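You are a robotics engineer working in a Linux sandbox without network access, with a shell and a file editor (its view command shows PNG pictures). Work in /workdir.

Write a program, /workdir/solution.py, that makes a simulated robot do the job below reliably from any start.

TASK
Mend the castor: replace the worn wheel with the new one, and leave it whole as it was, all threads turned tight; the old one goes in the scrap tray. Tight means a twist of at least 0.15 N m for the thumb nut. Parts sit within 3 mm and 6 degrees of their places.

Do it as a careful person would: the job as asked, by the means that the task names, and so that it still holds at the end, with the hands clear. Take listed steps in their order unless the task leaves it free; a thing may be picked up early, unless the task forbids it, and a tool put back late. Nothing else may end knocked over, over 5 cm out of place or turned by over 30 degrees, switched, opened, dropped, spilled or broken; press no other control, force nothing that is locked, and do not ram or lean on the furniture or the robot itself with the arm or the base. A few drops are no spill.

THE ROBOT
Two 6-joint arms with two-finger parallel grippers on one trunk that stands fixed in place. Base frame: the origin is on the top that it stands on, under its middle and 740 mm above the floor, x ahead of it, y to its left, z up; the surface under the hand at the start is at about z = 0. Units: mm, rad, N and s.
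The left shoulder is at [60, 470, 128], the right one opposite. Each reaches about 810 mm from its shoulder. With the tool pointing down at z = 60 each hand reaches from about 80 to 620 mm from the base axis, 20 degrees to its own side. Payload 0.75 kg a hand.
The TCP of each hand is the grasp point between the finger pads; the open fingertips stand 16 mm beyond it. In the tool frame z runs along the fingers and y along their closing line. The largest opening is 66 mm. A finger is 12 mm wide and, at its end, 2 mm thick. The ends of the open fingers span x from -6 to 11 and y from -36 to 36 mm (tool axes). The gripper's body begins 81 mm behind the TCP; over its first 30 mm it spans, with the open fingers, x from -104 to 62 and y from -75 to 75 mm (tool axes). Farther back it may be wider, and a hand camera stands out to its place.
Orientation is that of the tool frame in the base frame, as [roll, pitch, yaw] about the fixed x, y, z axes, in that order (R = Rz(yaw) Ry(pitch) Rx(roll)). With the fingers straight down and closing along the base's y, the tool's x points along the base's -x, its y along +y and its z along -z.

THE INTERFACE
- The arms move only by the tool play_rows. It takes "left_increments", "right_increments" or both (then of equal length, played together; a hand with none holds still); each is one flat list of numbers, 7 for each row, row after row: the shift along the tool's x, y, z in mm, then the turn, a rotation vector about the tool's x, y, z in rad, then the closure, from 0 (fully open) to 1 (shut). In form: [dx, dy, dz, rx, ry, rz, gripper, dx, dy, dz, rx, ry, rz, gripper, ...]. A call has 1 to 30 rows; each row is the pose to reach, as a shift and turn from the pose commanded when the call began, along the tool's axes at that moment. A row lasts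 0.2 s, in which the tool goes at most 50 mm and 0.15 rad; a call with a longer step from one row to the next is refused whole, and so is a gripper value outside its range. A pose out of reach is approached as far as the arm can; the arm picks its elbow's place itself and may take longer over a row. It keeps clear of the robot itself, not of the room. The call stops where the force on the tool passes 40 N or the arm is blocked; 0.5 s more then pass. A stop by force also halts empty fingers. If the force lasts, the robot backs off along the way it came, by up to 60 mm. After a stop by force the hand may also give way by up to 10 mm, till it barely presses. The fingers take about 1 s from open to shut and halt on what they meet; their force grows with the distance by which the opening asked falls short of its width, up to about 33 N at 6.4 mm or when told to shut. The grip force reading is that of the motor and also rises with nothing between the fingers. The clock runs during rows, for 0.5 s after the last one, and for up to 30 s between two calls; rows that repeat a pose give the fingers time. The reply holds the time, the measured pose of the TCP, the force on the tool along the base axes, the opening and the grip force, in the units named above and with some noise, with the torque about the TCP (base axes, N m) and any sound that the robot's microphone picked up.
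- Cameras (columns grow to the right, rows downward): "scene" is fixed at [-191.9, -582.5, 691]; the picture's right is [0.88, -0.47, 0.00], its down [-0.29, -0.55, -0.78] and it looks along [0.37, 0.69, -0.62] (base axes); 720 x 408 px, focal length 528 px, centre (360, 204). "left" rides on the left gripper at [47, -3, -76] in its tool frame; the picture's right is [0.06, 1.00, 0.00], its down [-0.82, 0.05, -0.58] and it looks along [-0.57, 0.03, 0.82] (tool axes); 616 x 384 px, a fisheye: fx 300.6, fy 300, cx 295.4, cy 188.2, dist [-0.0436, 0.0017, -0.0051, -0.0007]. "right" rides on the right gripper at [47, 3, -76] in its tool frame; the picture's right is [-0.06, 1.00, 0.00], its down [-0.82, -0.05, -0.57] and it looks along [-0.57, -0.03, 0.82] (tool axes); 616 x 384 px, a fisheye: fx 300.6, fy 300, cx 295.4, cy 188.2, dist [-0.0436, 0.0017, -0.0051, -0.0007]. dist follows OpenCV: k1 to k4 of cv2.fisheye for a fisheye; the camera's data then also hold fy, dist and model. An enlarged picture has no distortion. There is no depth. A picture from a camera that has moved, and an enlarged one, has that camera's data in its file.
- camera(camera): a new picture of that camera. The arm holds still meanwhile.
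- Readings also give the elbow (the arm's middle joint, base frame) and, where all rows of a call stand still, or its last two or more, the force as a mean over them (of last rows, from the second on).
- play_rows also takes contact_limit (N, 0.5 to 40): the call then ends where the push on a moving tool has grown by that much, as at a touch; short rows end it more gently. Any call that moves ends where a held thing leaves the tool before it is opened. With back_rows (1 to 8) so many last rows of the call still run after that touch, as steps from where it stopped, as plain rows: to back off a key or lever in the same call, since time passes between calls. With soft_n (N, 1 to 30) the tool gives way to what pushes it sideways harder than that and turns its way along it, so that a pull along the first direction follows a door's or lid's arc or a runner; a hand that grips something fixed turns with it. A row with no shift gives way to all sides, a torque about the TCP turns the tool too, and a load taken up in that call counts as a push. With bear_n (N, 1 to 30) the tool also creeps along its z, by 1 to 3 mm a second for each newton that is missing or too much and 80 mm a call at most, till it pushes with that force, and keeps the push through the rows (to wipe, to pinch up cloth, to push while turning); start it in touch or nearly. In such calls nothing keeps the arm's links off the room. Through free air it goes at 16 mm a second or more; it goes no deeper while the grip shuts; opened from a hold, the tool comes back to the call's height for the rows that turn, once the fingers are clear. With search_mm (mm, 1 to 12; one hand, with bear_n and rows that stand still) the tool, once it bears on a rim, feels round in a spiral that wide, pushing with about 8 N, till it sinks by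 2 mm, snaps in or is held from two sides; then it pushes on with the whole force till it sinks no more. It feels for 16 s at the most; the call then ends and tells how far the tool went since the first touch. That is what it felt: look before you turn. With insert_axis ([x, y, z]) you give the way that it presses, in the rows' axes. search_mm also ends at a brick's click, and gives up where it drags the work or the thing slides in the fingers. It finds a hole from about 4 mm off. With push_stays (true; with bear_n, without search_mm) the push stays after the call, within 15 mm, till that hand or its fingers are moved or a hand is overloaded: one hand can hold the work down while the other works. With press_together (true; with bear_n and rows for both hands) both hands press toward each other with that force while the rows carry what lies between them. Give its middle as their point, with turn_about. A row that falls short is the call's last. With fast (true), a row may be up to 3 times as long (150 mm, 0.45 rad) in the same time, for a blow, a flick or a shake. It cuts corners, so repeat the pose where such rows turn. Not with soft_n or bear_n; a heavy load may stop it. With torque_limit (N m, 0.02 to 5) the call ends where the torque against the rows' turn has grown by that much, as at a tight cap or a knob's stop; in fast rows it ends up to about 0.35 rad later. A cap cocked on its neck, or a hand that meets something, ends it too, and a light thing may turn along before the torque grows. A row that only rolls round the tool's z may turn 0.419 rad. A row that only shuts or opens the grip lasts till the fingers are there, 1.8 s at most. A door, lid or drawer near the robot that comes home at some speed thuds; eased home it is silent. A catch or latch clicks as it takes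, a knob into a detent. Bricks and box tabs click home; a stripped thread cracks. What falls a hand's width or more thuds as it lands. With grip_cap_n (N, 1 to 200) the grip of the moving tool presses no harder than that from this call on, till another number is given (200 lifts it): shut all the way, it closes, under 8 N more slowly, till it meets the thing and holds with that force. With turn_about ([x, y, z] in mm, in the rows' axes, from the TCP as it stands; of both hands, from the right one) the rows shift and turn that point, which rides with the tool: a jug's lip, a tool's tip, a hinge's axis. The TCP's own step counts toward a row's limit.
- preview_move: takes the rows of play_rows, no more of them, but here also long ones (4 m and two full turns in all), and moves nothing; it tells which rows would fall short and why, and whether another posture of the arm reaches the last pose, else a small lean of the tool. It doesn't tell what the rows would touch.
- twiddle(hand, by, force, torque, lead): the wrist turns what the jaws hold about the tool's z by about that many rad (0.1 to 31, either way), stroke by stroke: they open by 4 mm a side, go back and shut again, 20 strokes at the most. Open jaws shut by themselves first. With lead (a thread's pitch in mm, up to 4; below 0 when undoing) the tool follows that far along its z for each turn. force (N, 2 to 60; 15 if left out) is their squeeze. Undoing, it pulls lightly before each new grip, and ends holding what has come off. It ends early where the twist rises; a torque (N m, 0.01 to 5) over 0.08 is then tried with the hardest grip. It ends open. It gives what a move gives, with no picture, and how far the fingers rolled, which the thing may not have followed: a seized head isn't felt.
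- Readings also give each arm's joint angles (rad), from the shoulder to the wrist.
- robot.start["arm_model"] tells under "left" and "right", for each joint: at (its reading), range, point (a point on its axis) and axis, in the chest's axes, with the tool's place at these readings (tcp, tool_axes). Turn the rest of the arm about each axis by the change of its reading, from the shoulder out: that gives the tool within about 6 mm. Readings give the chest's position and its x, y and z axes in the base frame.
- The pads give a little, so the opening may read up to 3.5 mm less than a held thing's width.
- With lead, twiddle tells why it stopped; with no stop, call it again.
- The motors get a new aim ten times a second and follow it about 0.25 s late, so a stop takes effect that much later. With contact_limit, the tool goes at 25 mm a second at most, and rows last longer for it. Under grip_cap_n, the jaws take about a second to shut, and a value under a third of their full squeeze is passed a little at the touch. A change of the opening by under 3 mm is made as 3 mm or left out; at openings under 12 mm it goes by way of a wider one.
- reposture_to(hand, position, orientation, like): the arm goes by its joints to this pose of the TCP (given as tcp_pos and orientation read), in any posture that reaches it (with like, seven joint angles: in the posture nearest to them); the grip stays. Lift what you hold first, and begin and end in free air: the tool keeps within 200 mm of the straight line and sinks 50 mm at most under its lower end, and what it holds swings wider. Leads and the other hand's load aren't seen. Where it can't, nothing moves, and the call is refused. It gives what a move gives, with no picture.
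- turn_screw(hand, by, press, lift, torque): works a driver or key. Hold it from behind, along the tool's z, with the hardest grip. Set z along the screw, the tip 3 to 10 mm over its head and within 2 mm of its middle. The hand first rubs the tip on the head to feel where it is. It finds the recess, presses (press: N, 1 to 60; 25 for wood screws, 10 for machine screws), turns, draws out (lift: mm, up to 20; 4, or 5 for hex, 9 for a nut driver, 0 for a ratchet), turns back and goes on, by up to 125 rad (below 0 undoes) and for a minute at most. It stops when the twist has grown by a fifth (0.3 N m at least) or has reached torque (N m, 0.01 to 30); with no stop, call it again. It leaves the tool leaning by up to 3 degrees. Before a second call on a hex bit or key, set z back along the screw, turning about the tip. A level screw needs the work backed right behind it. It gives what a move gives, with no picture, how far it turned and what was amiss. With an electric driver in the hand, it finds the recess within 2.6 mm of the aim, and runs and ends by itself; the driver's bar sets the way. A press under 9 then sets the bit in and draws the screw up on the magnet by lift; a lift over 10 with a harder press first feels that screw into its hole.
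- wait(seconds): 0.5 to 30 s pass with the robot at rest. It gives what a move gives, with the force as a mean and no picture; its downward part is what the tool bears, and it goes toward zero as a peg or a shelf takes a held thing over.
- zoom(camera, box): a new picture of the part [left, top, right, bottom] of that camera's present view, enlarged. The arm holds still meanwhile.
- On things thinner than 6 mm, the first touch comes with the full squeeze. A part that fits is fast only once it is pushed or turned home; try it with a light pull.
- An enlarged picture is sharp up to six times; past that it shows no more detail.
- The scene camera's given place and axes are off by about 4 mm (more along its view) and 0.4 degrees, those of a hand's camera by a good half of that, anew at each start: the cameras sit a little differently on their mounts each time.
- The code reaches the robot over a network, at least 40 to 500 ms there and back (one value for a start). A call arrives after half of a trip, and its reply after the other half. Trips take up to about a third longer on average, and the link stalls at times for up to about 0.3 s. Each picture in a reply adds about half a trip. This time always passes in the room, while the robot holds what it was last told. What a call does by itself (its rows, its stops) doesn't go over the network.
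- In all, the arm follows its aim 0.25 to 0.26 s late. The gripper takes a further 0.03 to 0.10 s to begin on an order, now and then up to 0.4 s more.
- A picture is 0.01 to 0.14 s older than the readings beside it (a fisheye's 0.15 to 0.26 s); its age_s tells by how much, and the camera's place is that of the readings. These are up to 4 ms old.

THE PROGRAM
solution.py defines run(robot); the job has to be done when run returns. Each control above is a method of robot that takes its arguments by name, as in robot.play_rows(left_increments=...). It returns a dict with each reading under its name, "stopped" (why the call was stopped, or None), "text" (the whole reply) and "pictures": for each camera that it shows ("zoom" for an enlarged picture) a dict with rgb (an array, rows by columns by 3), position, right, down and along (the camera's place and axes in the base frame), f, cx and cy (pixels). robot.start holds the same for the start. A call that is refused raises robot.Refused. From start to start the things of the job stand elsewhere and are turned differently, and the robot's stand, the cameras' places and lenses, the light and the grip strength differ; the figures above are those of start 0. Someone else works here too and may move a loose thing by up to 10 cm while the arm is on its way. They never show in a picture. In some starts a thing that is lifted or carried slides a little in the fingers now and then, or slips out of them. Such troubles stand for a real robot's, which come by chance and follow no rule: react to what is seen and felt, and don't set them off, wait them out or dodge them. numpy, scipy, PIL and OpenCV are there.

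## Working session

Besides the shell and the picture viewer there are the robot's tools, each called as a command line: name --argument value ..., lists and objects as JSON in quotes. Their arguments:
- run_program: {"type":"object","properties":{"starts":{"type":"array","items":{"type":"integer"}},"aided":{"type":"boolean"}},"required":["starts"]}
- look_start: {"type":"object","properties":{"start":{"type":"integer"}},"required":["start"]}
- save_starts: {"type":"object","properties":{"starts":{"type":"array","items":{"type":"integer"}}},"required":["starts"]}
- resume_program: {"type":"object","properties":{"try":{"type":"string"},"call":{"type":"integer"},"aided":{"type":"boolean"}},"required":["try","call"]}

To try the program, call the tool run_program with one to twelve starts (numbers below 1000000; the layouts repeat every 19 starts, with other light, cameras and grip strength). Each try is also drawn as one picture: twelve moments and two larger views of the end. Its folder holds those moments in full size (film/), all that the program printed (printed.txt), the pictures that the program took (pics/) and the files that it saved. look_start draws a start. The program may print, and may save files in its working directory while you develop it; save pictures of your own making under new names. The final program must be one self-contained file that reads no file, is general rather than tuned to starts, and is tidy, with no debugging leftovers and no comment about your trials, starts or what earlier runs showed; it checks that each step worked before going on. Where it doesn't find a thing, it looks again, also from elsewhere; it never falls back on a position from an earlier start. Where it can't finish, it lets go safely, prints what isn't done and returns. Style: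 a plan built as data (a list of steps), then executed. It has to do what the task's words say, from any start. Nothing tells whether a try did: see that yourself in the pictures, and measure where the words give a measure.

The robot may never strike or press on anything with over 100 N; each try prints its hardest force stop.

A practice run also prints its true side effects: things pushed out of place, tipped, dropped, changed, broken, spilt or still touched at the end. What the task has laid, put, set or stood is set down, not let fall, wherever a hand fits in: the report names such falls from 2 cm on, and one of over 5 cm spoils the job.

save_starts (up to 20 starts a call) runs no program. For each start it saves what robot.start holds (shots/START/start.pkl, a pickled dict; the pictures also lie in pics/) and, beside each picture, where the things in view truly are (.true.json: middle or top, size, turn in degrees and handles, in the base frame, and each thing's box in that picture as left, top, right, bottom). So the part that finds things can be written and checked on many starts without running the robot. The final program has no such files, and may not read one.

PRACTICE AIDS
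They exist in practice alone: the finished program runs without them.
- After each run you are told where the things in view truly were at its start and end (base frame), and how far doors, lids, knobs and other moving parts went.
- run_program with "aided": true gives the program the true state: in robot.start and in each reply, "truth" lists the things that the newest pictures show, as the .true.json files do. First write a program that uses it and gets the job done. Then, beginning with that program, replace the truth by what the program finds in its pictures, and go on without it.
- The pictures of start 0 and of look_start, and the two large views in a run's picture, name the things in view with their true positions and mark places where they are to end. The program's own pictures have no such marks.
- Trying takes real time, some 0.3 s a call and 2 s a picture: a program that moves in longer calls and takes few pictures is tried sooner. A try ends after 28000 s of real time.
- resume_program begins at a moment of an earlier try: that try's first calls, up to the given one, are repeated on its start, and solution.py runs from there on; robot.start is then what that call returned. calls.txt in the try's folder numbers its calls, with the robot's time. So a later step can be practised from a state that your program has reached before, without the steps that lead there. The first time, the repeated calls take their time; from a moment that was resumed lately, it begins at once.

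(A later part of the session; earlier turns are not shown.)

View /workdir/v/s0.png

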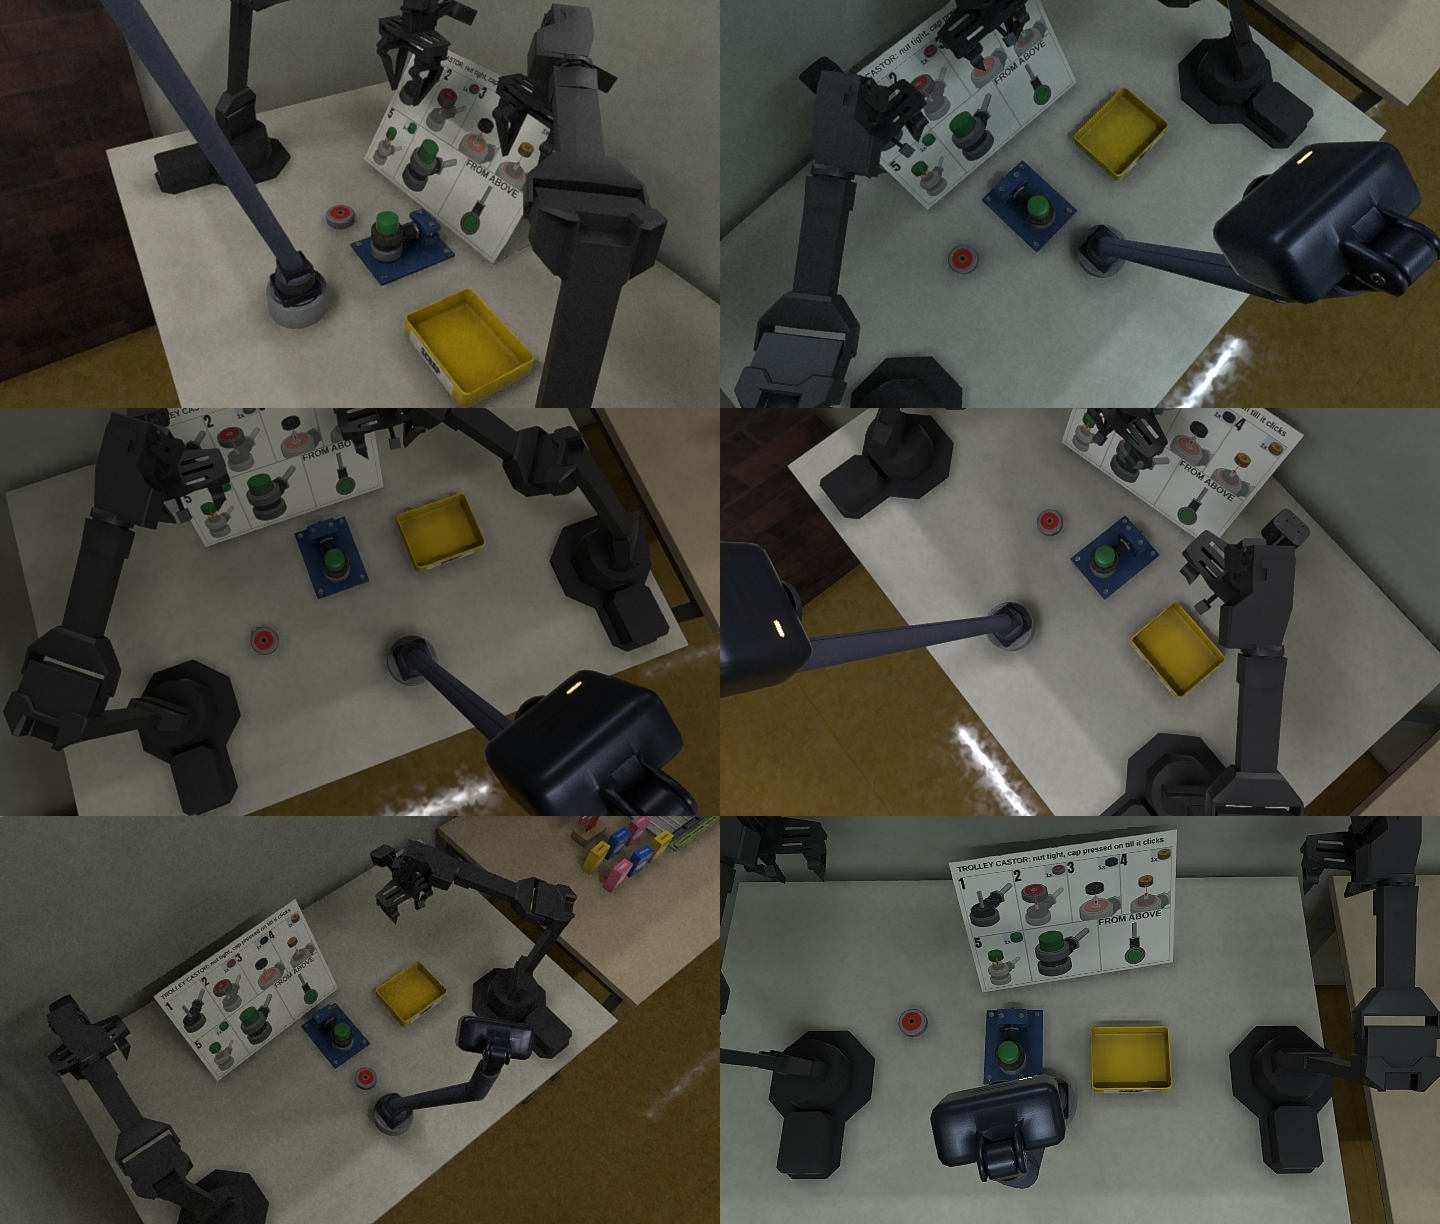

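View /workdir/v/s1.png

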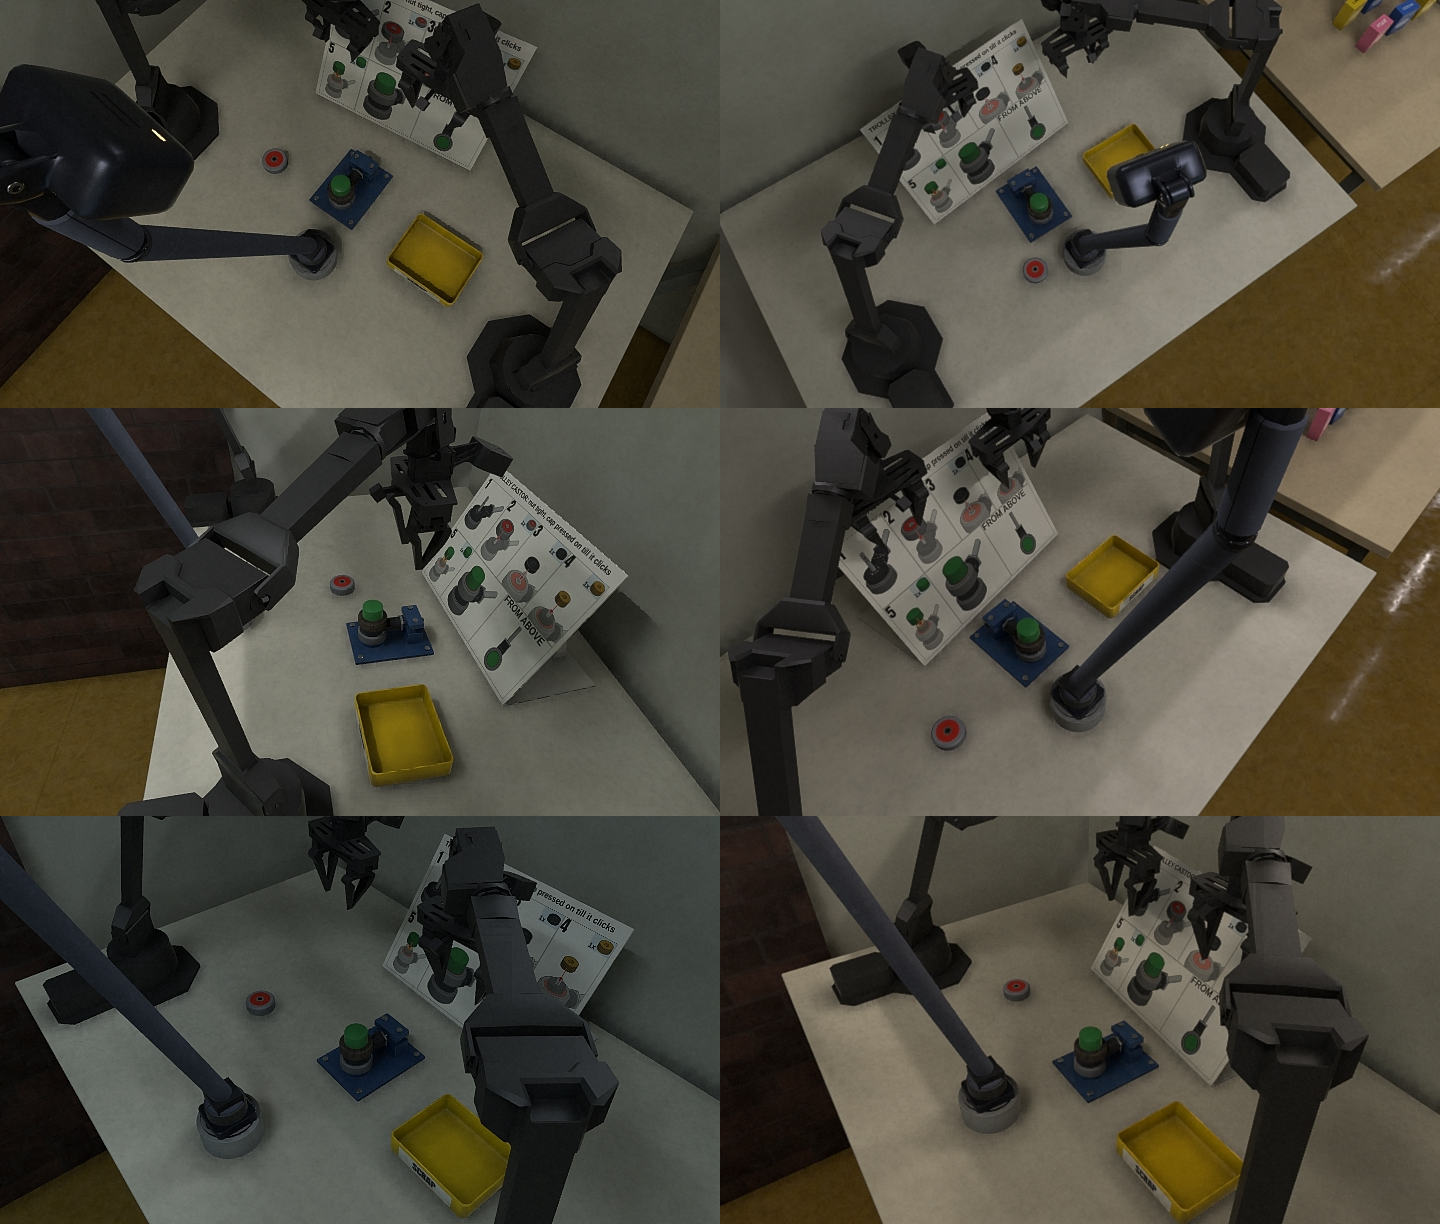

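View /workdir/v/s2.png

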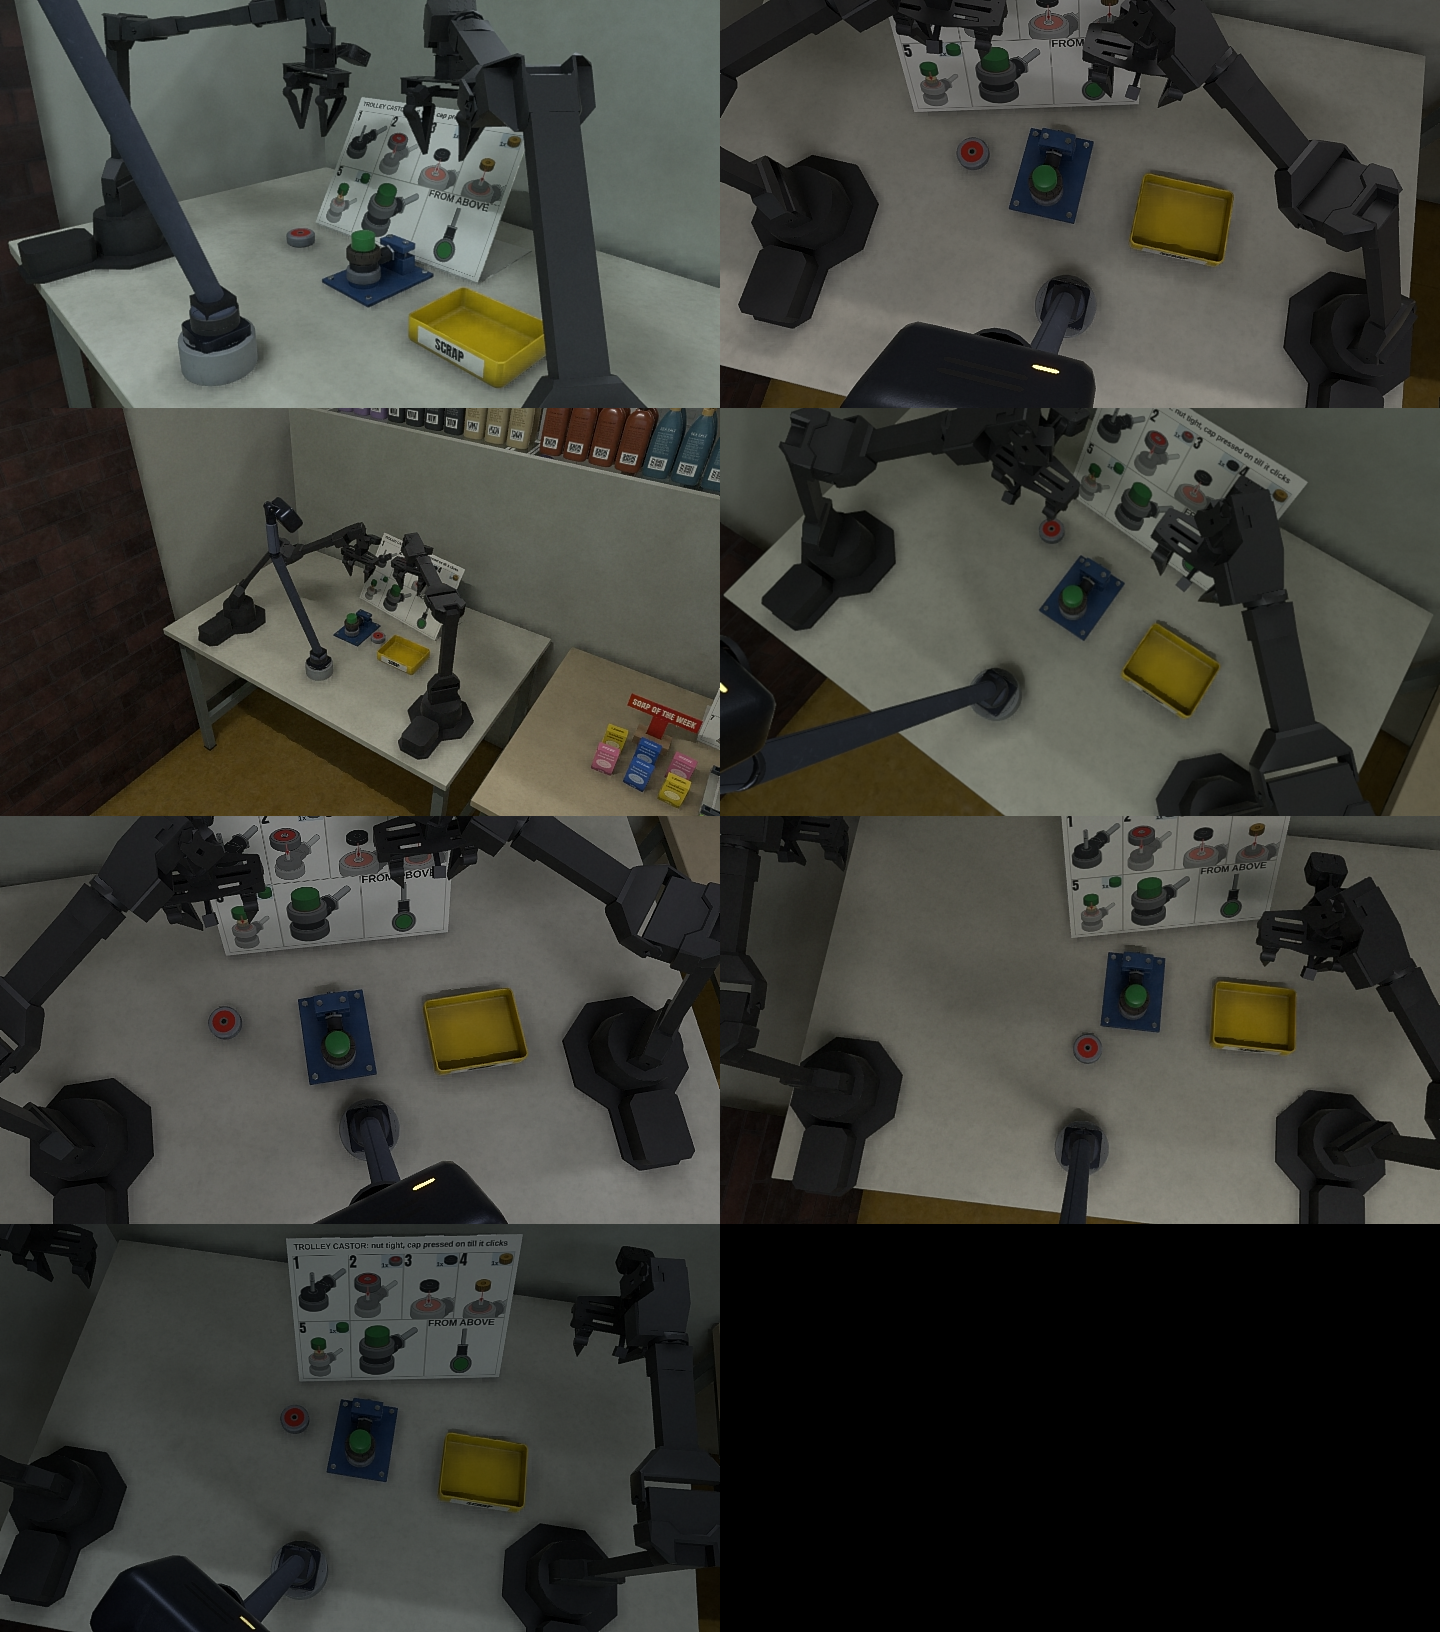

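```bash
cd /workdir; cat > solution.py <<'E'
import numpy as np
def run(robot):
    s=robot.start
    print(s.keys())
    print(s.get('truth'))
    print([m for m in dir(robot) if not m.startswith('__')])
    for box in ([280,5,530,165],[285,25,410,100],[405,25,530,100],[285,90,410,165],[320,170,420,260]):
        r=robot.zoom(camera='scene',box=box)
        print(r['text'], {k:(v.shape if k=='rgb' else v) for k,v in r['pictures']['zoom'].items()})
E
python3 - <<'E'
import pickle,numpy as np
np.set_printoptions(precision=2,suppress=True)
for s in range(19):
    d=pickle.load(open(f'/workdir/shots/{s}/start.pkl','rb'))
    p=d['pictures']
    print(s,d['left_tcp_pos'],d['right_tcp_pos'],p['scene']['position'],p['scene']['f'],p['scene']['rgb'].shape,p['left']['f'],p['left']['cx'],p['left']['cy'],p['right']['f'],d['arm_model']['left']['point'][1], d['left_orientation'])
E
```

```text
0 [269.1, 105.5, 292.3] [333.0, -116.6, 258.7] [-191.9 -582.5  691. ] 527.7 (408, 720, 3) 300.6 295.4 188.2 300.6 [60.0, 470.0, 0.0] [3.128, -0.007, 3.138]
1 [323.2, 141.5, 258.6] [340.3, -94.5, 258.1] [-60.3 133.2 952.1] 480.5 (408, 720, 3) 300.6 295.4 188.2 300.6 [60.0, 470.0, 0.0] [3.129, -0.011, 3.136]
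2 [318.4, 271.6, 313.2] [348.7, -58.2, 257.2] [-53.6 135.3 998.7] 466.8 (408, 720, 3) 300.6 295.4 188.2 300.6 [60.0, 470.0, 0.0] [3.133, -0.008, 3.142]
3 [343.7, 79.7, 257.6] [281.4, -214.1, 299.3] [  39.  -189.4  982.9] 456.4 (408, 720, 3) 300.6 295.4 188.2 300.6 [60.0, 470.0, 0.0] [3.127, -0.011, 3.14]
4 [396.9, 470.0, 300.2] [314.4, -275.8, 306.5] [-274.2  320.7 1399.4] 560.5 (408, 720, 3) 300.6 295.4 188.2 300.6 [60.0, 470.0, 0.0] [3.14, -0.015, -3.14]
5 [346.4, 411.8, 312.0] [300.6, -470.5, 324.8] [-187.9  -57.1 1129.3] 560.5 (408, 720, 3) 300.6 295.4 188.2 300.6 [60.0, 470.0, 0.0] [3.136, -0.012, 3.142]
6 [315.6, 158.0, 259.2] [276.3, -83.5, 298.3] [-129.7 -215.   929.6] 444.0 (408, 720, 3) 300.6 295.4 188.2 300.6 [60.0, 470.0, 0.0] [3.131, -0.009, 3.138]
7 [333.7, 113.5, 258.4] [299.6, -186.8, 259.3] [-291.4  214.  1271.1] 560.5 (408, 720, 3) 300.6 295.4 188.2 300.6 [60.0, 470.0, 0.0] [3.129, -0.01, 3.136]
8 [300.5, 470.9, 325.0] [311.3, -279.6, 331.2] [ 143.3 -801.3  679.5] 472.1 (408, 720, 3) 300.6 295.4 188.2 300.6 [60.0, 470.0, 0.0] [3.142, -0.012, 3.142]
9 [348.8, 56.6, 257.6] [303.1, -179.7, 259.2] [-251.1  274.1  839.7] 497.0 (408, 720, 3) 300.6 295.4 188.2 300.6 [60.0, 470.0, 0.0] [3.128, -0.011, 3.136]
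10 [328.1, 128.8, 258.3] [311.7, -164.7, 259.0] [-169.9 -531.7  747.9] 548.5 (408, 720, 3) 300.6 295.4 188.2 300.6 [60.0, 470.0, 0.0] [3.129, -0.011, 3.136]
11 [338.7, 96.8, 258.1] [311.8, -164.9, 286.6] [-204.1 -577.5  706.6] 531.5 (408, 720, 3) 300.6 295.4 188.2 300.6 [60.0, 470.0, 0.0] [3.128, -0.01, 3.136]
12 [306.0, 176.1, 259.5] [342.1, -87.7, 258.0] [-273.2 -586.7  442.1] 548.5 (408, 720, 3) 300.6 295.4 188.2 300.6 [60.0, 470.0, 0.0] [3.13, -0.008, 3.138]
13 [281.1, 215.1, 295.0] [287.1, -33.0, 257.5] [-82.2 -38.5 956.7] 551.8 (408, 720, 3) 300.6 295.4 188.2 300.6 [60.0, 470.0, 0.0] [3.131, -0.009, 3.14]
14 [286.5, 30.6, 257.8] [291.3, -200.3, 283.9] [-1151.8 -1026.1  1385.8] 560.5 (408, 720, 3) 300.6 295.4 188.2 300.6 [60.0, 470.0, 0.0] [3.126, -0.007, 3.136]
15 [277.5, 78.8, 290.9] [296.6, -193.4, 308.4] [ -11.2 -208.6  944.2] 454.8 (408, 720, 3) 300.6 295.4 188.2 300.6 [60.0, 470.0, 0.0] [3.129, -0.007, 3.138]
16 [311.7, 164.5, 258.8] [327.2, -130.9, 258.4] [-76.7  25.5 973.7] 560.5 (408, 720, 3) 300.6 295.4 188.2 300.6 [60.0, 470.0, 0.0] [3.131, -0.012, 3.138]
17 [396.8, 471.3, 293.3] [304.6, -286.7, 298.9] [ -37.8   -2.3 1100.2] 560.5 (408, 720, 3) 300.6 295.4 188.2 300.6 [60.0, 470.0, 0.0] [3.14, -0.014, 3.142]
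18 [396.1, 469.5, 254.7] [395.7, -442.2, 260.0] [-126.2 -125.9 1068.4] 560.5 (408, 720, 3) 300.6 295.4 188.2 300.6 [60.0, 470.0, 0.0] [3.14, -0.016, -3.141]
```

run_program --starts '[18]' --aided true

```text
start 18: the program ran to its end; ended at 1 s after 5 calls; force stops 0; side effects: none; picture: runs/003_start18/film.png
truly, at the start (base frame, mm): new wheel middle [293.0, 73.0, 11.0], turned -154.0 degrees; hub cap middle [240.0, -70.0, 87.0], turned -90.0 degrees; worn wheel middle [240.0, -70.0, 63.0], turned -90.0 degrees; scrap tray top [240.0, -310.0, 4.0], turned -90.0 degrees; scrap tray middle [240.0, -310.0, 20.0], turned -90.0 degrees; leaflet middle [516.0, -105.0, 133.0], turned -79.0 degrees
truly, at the end (base frame, mm): new wheel middle [293.0, 73.0, 11.0], turned -154.0 degrees; hub cap middle [240.0, -70.0, 87.0], turned -90.0 degrees; worn wheel middle [240.0, -70.0, 63.0], turned -90.0 degrees; scrap tray top [240.0, -310.0, 4.0], turned -90.0 degrees; scrap tray middle [240.0, -310.0, 20.0], turned -90.0 degrees; leaflet middle [516.0, -105.0, 133.0], turned -79.0 degrees
rce', 'right_moment', 'right_gripper_width', 'right_grip_force', 'right_joint angles', 'right_elbow', 'chest position', 'chest axes', 'truth', 'pictures', 'arm_model'])
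[{'name': 'new wheel', 'centre': [293.0, 73.0, 11.0], 'size': [58.0, 57.0, 22.0], 'yaw': -154.0, 'tilt': 0, 'foot_top_z': [0.0, 22.0]}, {'name': 'hub cap', 'centre': [240.0, -70.0, 87.0], 'size': [40.0, 38.0, 25.0], 'yaw': -90.0, 'tilt': 0, 'foot_top_z': [75.0, 100.0]}, {'name': 'worn wheel', 'centre': [240.0, -70.0, 63.0], 'size': [58.0, 57.0, 22.0], 'yaw': -90.0, 'tilt': 0, 'foot_top_z': [52.0, 74.0]}, {'name': 'scrap tray', 'top': [240.0, -310.0, 4.0], 'size': [144.0, 114.0], 'yaw': -90.0}, {'name': 'scrap tray', 'centre': [240.0, -310.0, 20.0], 'size': [160.0, 130.0, 40.0], 'yaw': -90.0, 'tilt': 0, 'foot_top_z': [0.0, 40.0]}, {'name': 'leaflet', 'centre': [516.0, -105.0, 133.0], 'size': [420.0, 193.0, 265.0], 'yaw': -79.0, 'tilt': 0, 'foot_top_z': [0.0, 265.0]}]
['Refused', '_answer', '_n', 'start']
2.55 times; it has an f, cx and cy of its own {'position': array([-126.2, -125.9, 1068.4]), 'right': array([ 0.1625, -0.9867,  0.    ]), 'down': array([-0.9163, -0.1509, -0.3709]), 'along': array([ 0.3659,  0.0603, -0.9287]), 'f': 1429.2, 'cx': 245.2, 'cy': 507.4, 'age_s': 0.046, 'rgb': (408, 720, 3)}
5.44 times; it has an f, cx and cy of its own {'position': array([-126.2, -125.9, 1068.4]), 'right': array([ 0.1625, -0.9867,  0.    ]), 'down': array([-0.9163, -0.1509, -0.3709]), 'along': array([ 0.3659,  0.0603, -0.9287]), 'f': 3049.0, 'cx': 428.0, 'cy': 973.8, 'age_s': 0.019, 'rgb': (408, 720, 3)}
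5.44 times; it has an f, cx and cy of its own {'position': array([-126.2, -125.9, 1068.4]), 'right': array([ 0.1625, -0.9867,  0.    ]), 'down': array([-0.9163, -0.1509, -0.3709]), 'along': array([ 0.3659,  0.0603, -0.9287]), 'f': 3049.0, 'cx': -224.8, 'cy': 973.8, 'age_s': 0.015, 'rgb': (408, 720, 3)}
5.44 times; it has an f, cx and cy of its own {'position': array([-126.2, -125.9, 1068.4]), 'right': array([ 0.1625, -0.9867,  0.    ]), 'down': array([-0.9163, -0.1509, -0.3709]), 'along': array([ 0.3659,  0.0603, -0.9287]), 'f': 3049.0, 'cx': 428.0, 'cy': 620.2, 'age_s': 0.044, 'rgb': (408, 720, 3)}
4.53 times; it has an f, cx and cy of its own {'position': array([-126.2, -125.9, 1068.4]), 'right': array([ 0.1625, -0.9867,  0.    ]), 'down': array([-0.9163, -0.1509, -0.3709]), 'along': array([ 0.3659,  0.0603, -0.9287]), 'f': 2540.9, 'cx': 314.7, 'cy': 154.1, 'age_s': 0.041, 'rgb': (408, 720, 3)}
```

```bash
cd /workdir; ls -R runs/003_start18; cat runs/003_start18/calls.txt; python3 - <<'E'
import glob,numpy as np
from PIL import Image
f=sorted(glob.glob('runs/003_start18/pics/*zoom.png'))
ims=[np.array(Image.open(x).convert('RGB')) for x in f]
ims.append(ims[0]*0)
im=np.vstack([np.hstack(ims[i:i+2]) for i in (0,2,4)])
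im=(255*(im/255.)**0.6).astype('uint8')
Image.fromarray(im).save('v/a.png')
E
```

```text
runs/003_start18:
calls.txt
film
film.png
pics
printed.txt
solution.py

runs/003_start18/film:
00_0s.png
01_0s.png
02_0s.png
03_0s.png
04_0s.png
05_0s.png
06_1s.png
07_1s.png
08_1s.png
09_1s.png
10_1s.png
11_1s.png

runs/003_start18/pics:
000_left.json
000_left.png
000_right.json
000_right.png
000_scene.json
000_scene.png
001_zoom.json
001_zoom.png
002_zoom.json
002_zoom.png
003_zoom.json
003_zoom.png
004_zoom.json
004_zoom.png
005_zoom.json
005_zoom.png
1 0.1 s zoom
2 0.3 s zoom
3 0.6 s zoom
4 0.8 s zoom
5 1.0 s zoom
```

View /workdir/v/a.png

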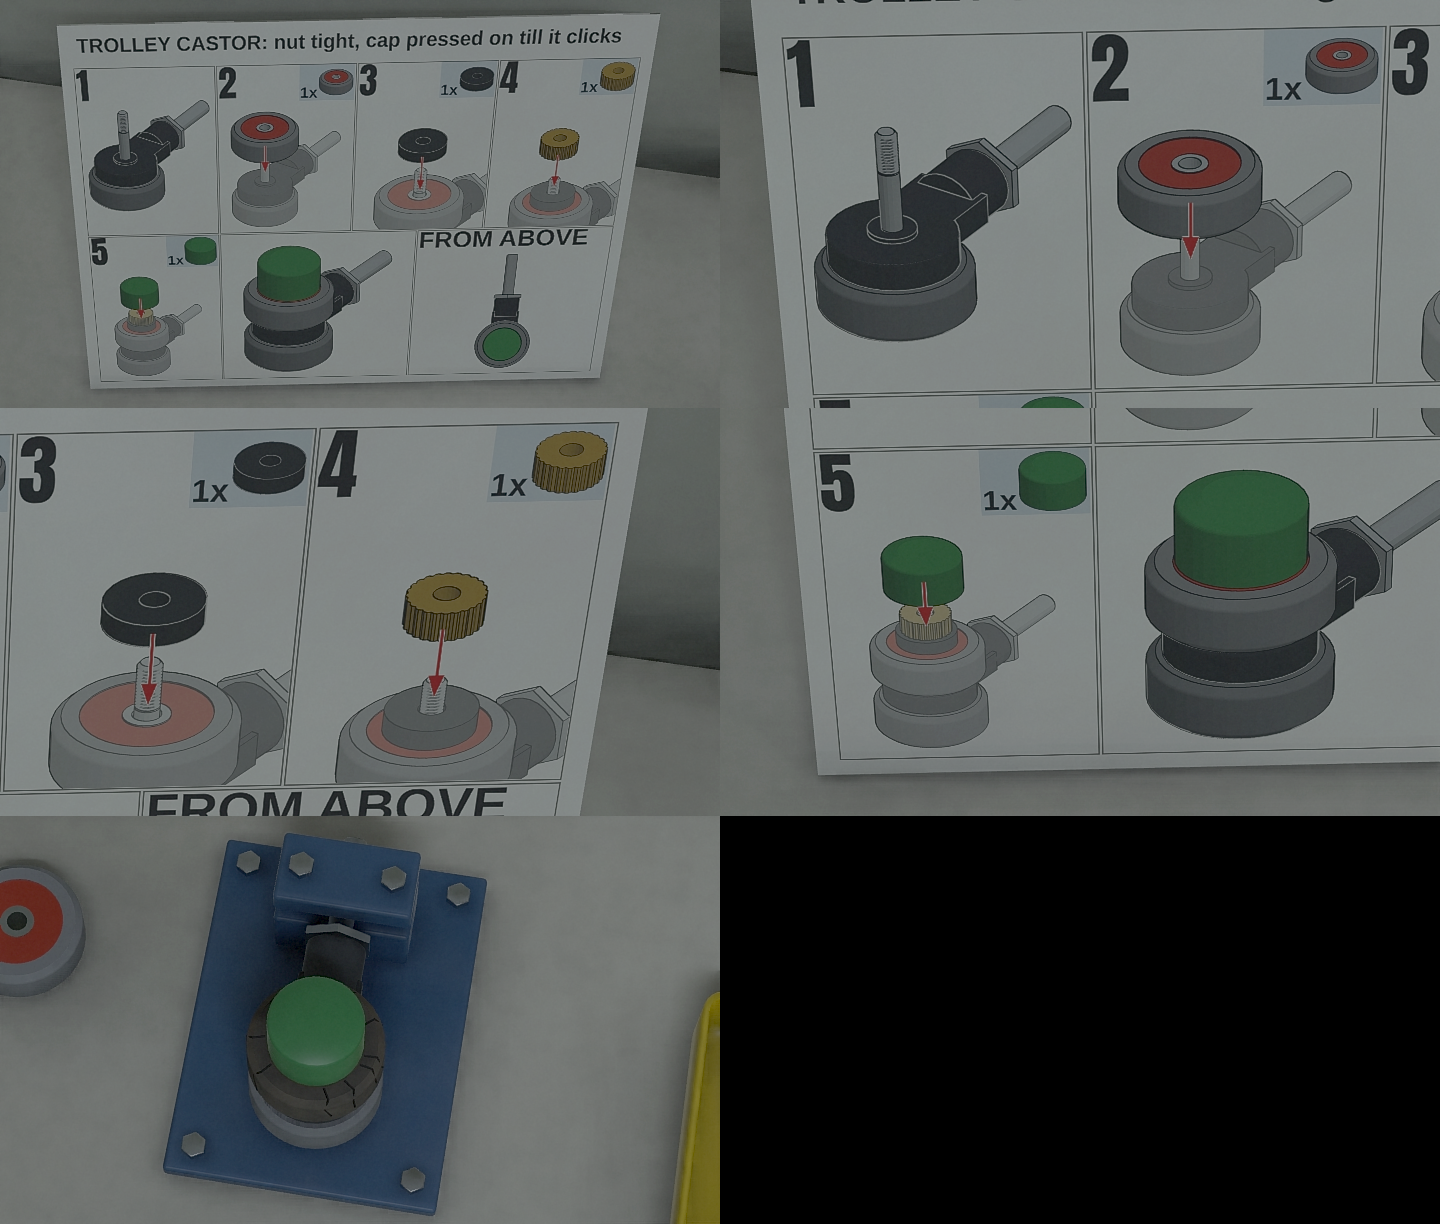

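```bash
cd /workdir; mkdir -p dev; cat > dev/lib0.py <<'E'
import numpy as np, pickle, time
from scipy.spatial.transform import Rotation as Rot
np.set_printoptions(precision=2,suppress=True,linewidth=150)
DOWN=np.diag([-1.,1,-1])
def Rz(a): return Rot.from_rotvec([0,0,a]).as_matrix()
def Rv(v): return Rot.from_rotvec(v).as_matrix()
def logR(R): return Rot.from_matrix(R).as_rotvec()
class Rig:
    def __init__(s,robot):
        s.robot=robot; s.last=robot.start; s.grip={'left':0.,'right':0.}; s.log=[]; s.truth=robot.start.get('truth')
    def call(s,name,show=False,**k):
        r=getattr(s.robot,name)(**k)
        if 'left_tcp_pos' in r: s.last=r
        if r.get('truth') is not None: s.truth=r['truth']
        s.log.append((name,k,r))
        if show: print(name,r['text'])
        return r
    def pos(s,h): return np.array(s.last[h+'_tcp_pos'],float)
    def R(s,h): return Rot.from_euler('xyz',s.last[h+'_orientation']).as_matrix()
    def state(s,h,tag=''):
        r=s.last
        print(tag,'t',r['time_s'],s.pos(h),'rot',np.degrees(logR(s.R(h)@DOWN.T)),'F',r[h+'_wrist_force'],'M',r[h+'_moment'],'w',r[h+'_gripper_width'],r[h+'_grip_force'],'stop',r['stopped'],[l for l in r['text'].split('\n') if not l.startswith(('left_','right_','time_s','chest'))])
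    def shift(s,h,d,w=(0,0,0),grip=None,step=30.,hold=0,**k):
        if grip is not None: s.grip[h]=grip
        R=s.R(h); d=R.T@np.array(d,float); w=R.T@np.array(w,float)
        n=int(min(30-hold,max(1,np.ceil(np.linalg.norm(d)/step),np.ceil(np.linalg.norm(w)/0.12))))
        rows=[]
        for i in list(range(1,n+1))+[n]*hold: rows+=[float(x) for x in (*(d*i/n),*(w*i/n),s.grip[h])]
        return s.call('play_rows',**{h+'_increments':rows},**k)
    def go(s,h,p,R=None,**k):
        w=(0,0,0) if R is None else logR(R@s.R(h).T)
        return s.shift(h,np.array(p,float)-s.pos(h),w,**k)
    def thing(s,name):
        return [t for t in s.truth if t['name']==name and 'centre' in t][0]
    def save(s,f='log.pkl'): pickle.dump((s.robot.start,s.log),open(f,'wb'))
E
cat > dev/e1.py <<'E'
def run(robot):
    g=Rig(robot); c=np.array(g.thing('hub cap')['centre']); c[2]=0
    h='left'
    g.state(h)
    g.go('right',[250,-300,260],DOWN); g.state('right')
    r=g.go(h,[c[0],c[1],260],DOWN,show=True); print(r.keys(), r['pictures'].keys())
    for p in ([0,0,200],[0,0,160],[0,0,130],[-50,0,160],[-50,0,130],[-80,0,100]):
        g.go(h,c+p,DOWN); g.state(h,str(c+p))
        g.go(h,c+p,DOWN); g.state(h,'  again')
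        r=g.call('camera',camera=h,show=True)
    r=g.call('zoom',camera=h,box=[200,50,400,250],show=True)
    g.go(h,c+[-50,0,160],DOWN)
    for i in range(8):
        g.shift(h,[1,0,0]); g.state(h,'+1x')
    for i in range(8):
        g.shift(h,[-1,0,0]); g.state(h,'-1x')
    for i in range(8):
        g.shift(h,[0,1,0]); g.state(h,'+1y')
    for i in range(8):
        g.shift(h,[0,-1,0]); g.state(h,'-1y')
    for i in range(8):
        g.shift(h,[0,0,1]); g.state(h,'+1z')
    for i in range(8):
        g.shift(h,[0,0,-1]); g.state(h,'-1z')
    g.save()
E
cat dev/lib0.py dev/e1.py > solution.py
```

```text
(no output)
```

run_program --starts '[0]' --aided true

```text
start 0: the program ran to its end; ended at 61 s after 70 calls; force stops 0; side effects: none; picture: runs/004_start0/film.png
truly, at the start (base frame, mm): new wheel middle [163.0, 166.0, 11.0], turned 142.0 degrees; hub cap middle [190.0, 30.0, 87.0], turned -90.0 degrees; worn wheel middle [190.0, 30.0, 63.0], turned -90.0 degrees; scrap tray top [190.0, -210.0, 4.0], turned -90.0 degrees; leaflet middle [426.0, 137.0, 133.0], turned -84.0 degrees; scrap tray middle [190.0, -210.0, 20.0], turned -90.0 degrees
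truly, at the end (base frame, mm): new wheel middle [163.0, 166.0, 11.0], turned 142.0 degrees; hub cap middle [190.0, 30.0, 87.0], turned -90.0 degrees; worn wheel middle [190.0, 30.0, 63.0], turned -90.0 degrees; scrap tray top [190.0, -210.0, 4.0], turned -90.0 degrees; scrap tray middle [190.0, -210.0, 20.0], turned -90.0 degrees; leaflet middle [426.0, 137.0, 133.0], turned -84.0 degrees
.02] w 66.0 0.0 stop None ["left joints allow a turn about the tool's z of: [4.363, -1.571]"]
+1z t 50.2 [163.8  33.4 145. ] rot [ 0.38 -0.   -0.32] F [-1.8, 5.8, -2.3] M [-0.15, -0.02, 0.0] w 66.0 0.1 stop None ["left joints allow a turn about the tool's z of: [4.363, -1.571]"]
+1z t 51.1 [163.7  33.7 145.3] rot [ 0.49  0.11 -0.32] F [-0.9, 6.1, -3.2] M [-0.18, -0.03, 0.0] w 66.0 0.1 stop None ["left joints allow a turn about the tool's z of: [4.363, -1.571]"]
+1z t 51.9 [163.8  33.5 146.6] rot [ 0.38  0.11 -0.32] F [-1.5, 6.6, -1.8] M [-0.12, 0.01, 0.01] w 66.0 0.0 stop None ["left joints allow a turn about the tool's z of: [4.363, -1.571]"]
+1z t 52.8 [163.7  33.5 146.7] rot [ 0.49  0.11 -0.32] F [-0.8, 5.0, -2.5] M [-0.15, -0.04, -0.01] w 66.0 0.1 stop None ["left joints allow a turn about the tool's z of: [0.0, -1.396]"]
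+1z t 53.7 [163.8  33.5 147.5] rot [ 0.61  0.11 -0.26] F [-0.8, 6.2, -2.6] M [-0.15, -0.03, -0.02] w 66.0 0.1 stop None ["left joints allow a turn about the tool's z of: [4.363, -1.571]"]
-1z t 54.6 [163.8  33.3 147.7] rot [ 0.49  0.11 -0.26] F [-1.5, 4.2, -1.2] M [0.01, 0.05, 0.0] w 66.0 0.0 stop None ["left joints allow a turn about the tool's z of: [4.363, -1.571]"]
-1z t 55.5 [163.8  33.2 147.8] rot [ 0.49  0.11 -0.26] F [-1.6, 4.9, -1.2] M [0.01, 0.02, 0.03] w 66.0 0.1 stop None ["left joints allow a turn about the tool's z of: [4.363, -1.571]"]
-1z t 56.4 [163.7  32.7 147.6] rot [ 0.38 -0.   -0.32] F [-0.6, 3.7, 0.1] M [0.14, 0.04, 0.0] w 66.0 0.1 stop None ["left joints allow a turn about the tool's z of: [4.363, -1.571]"]
-1z t 57.3 [163.7  32.6 147.6] rot [ 0.38 -0.   -0.32] F [-0.5, 1.9, 0.1] M [0.16, -0.02, 0.04] w 66.0 0.2 stop None ["left joints allow a turn about the tool's z of: [4.363, -1.571]"]
-1z t 58.1 [164.   31.3 147.5] rot [ 0.02 -0.06 -0.32] F [0.9, -2.5, 1.7] M [0.14, 0.05, 0.01] w 66.0 0.1 stop None ["left joints allow a turn about the tool's z of: [4.363, -1.571]"]
-1z t 59.1 [164.   31.3 147.3] rot [ 0.02 -0.   -0.32] F [-0.3, -1.6, 2.2] M [0.14, 0.05, 0.03] w 66.0 0.0 stop None ["left joints allow a turn about the tool's z of: [4.363, -1.571]"]
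-1z t 60.0 [164.3  31.7 146.1] rot [ 0.02 -0.   -0.32] F [0.5, -2.0, 2.2] M [0.15, 0.04, 0.02] w 66.0 0.1 stop None ["left joints allow a turn about the tool's z of: [4.363, -1.571]"]
-1z t 60.9 [164.2  31.7 145.8] rot [ 0.02 -0.   -0.32] F [0.4, 2.6, 1.1] M [0.11, 0.03, -0.04] w 66.0 0.1 stop None ["left joints allow a turn about the tool's z of: [4.363, -1.571]"]
```

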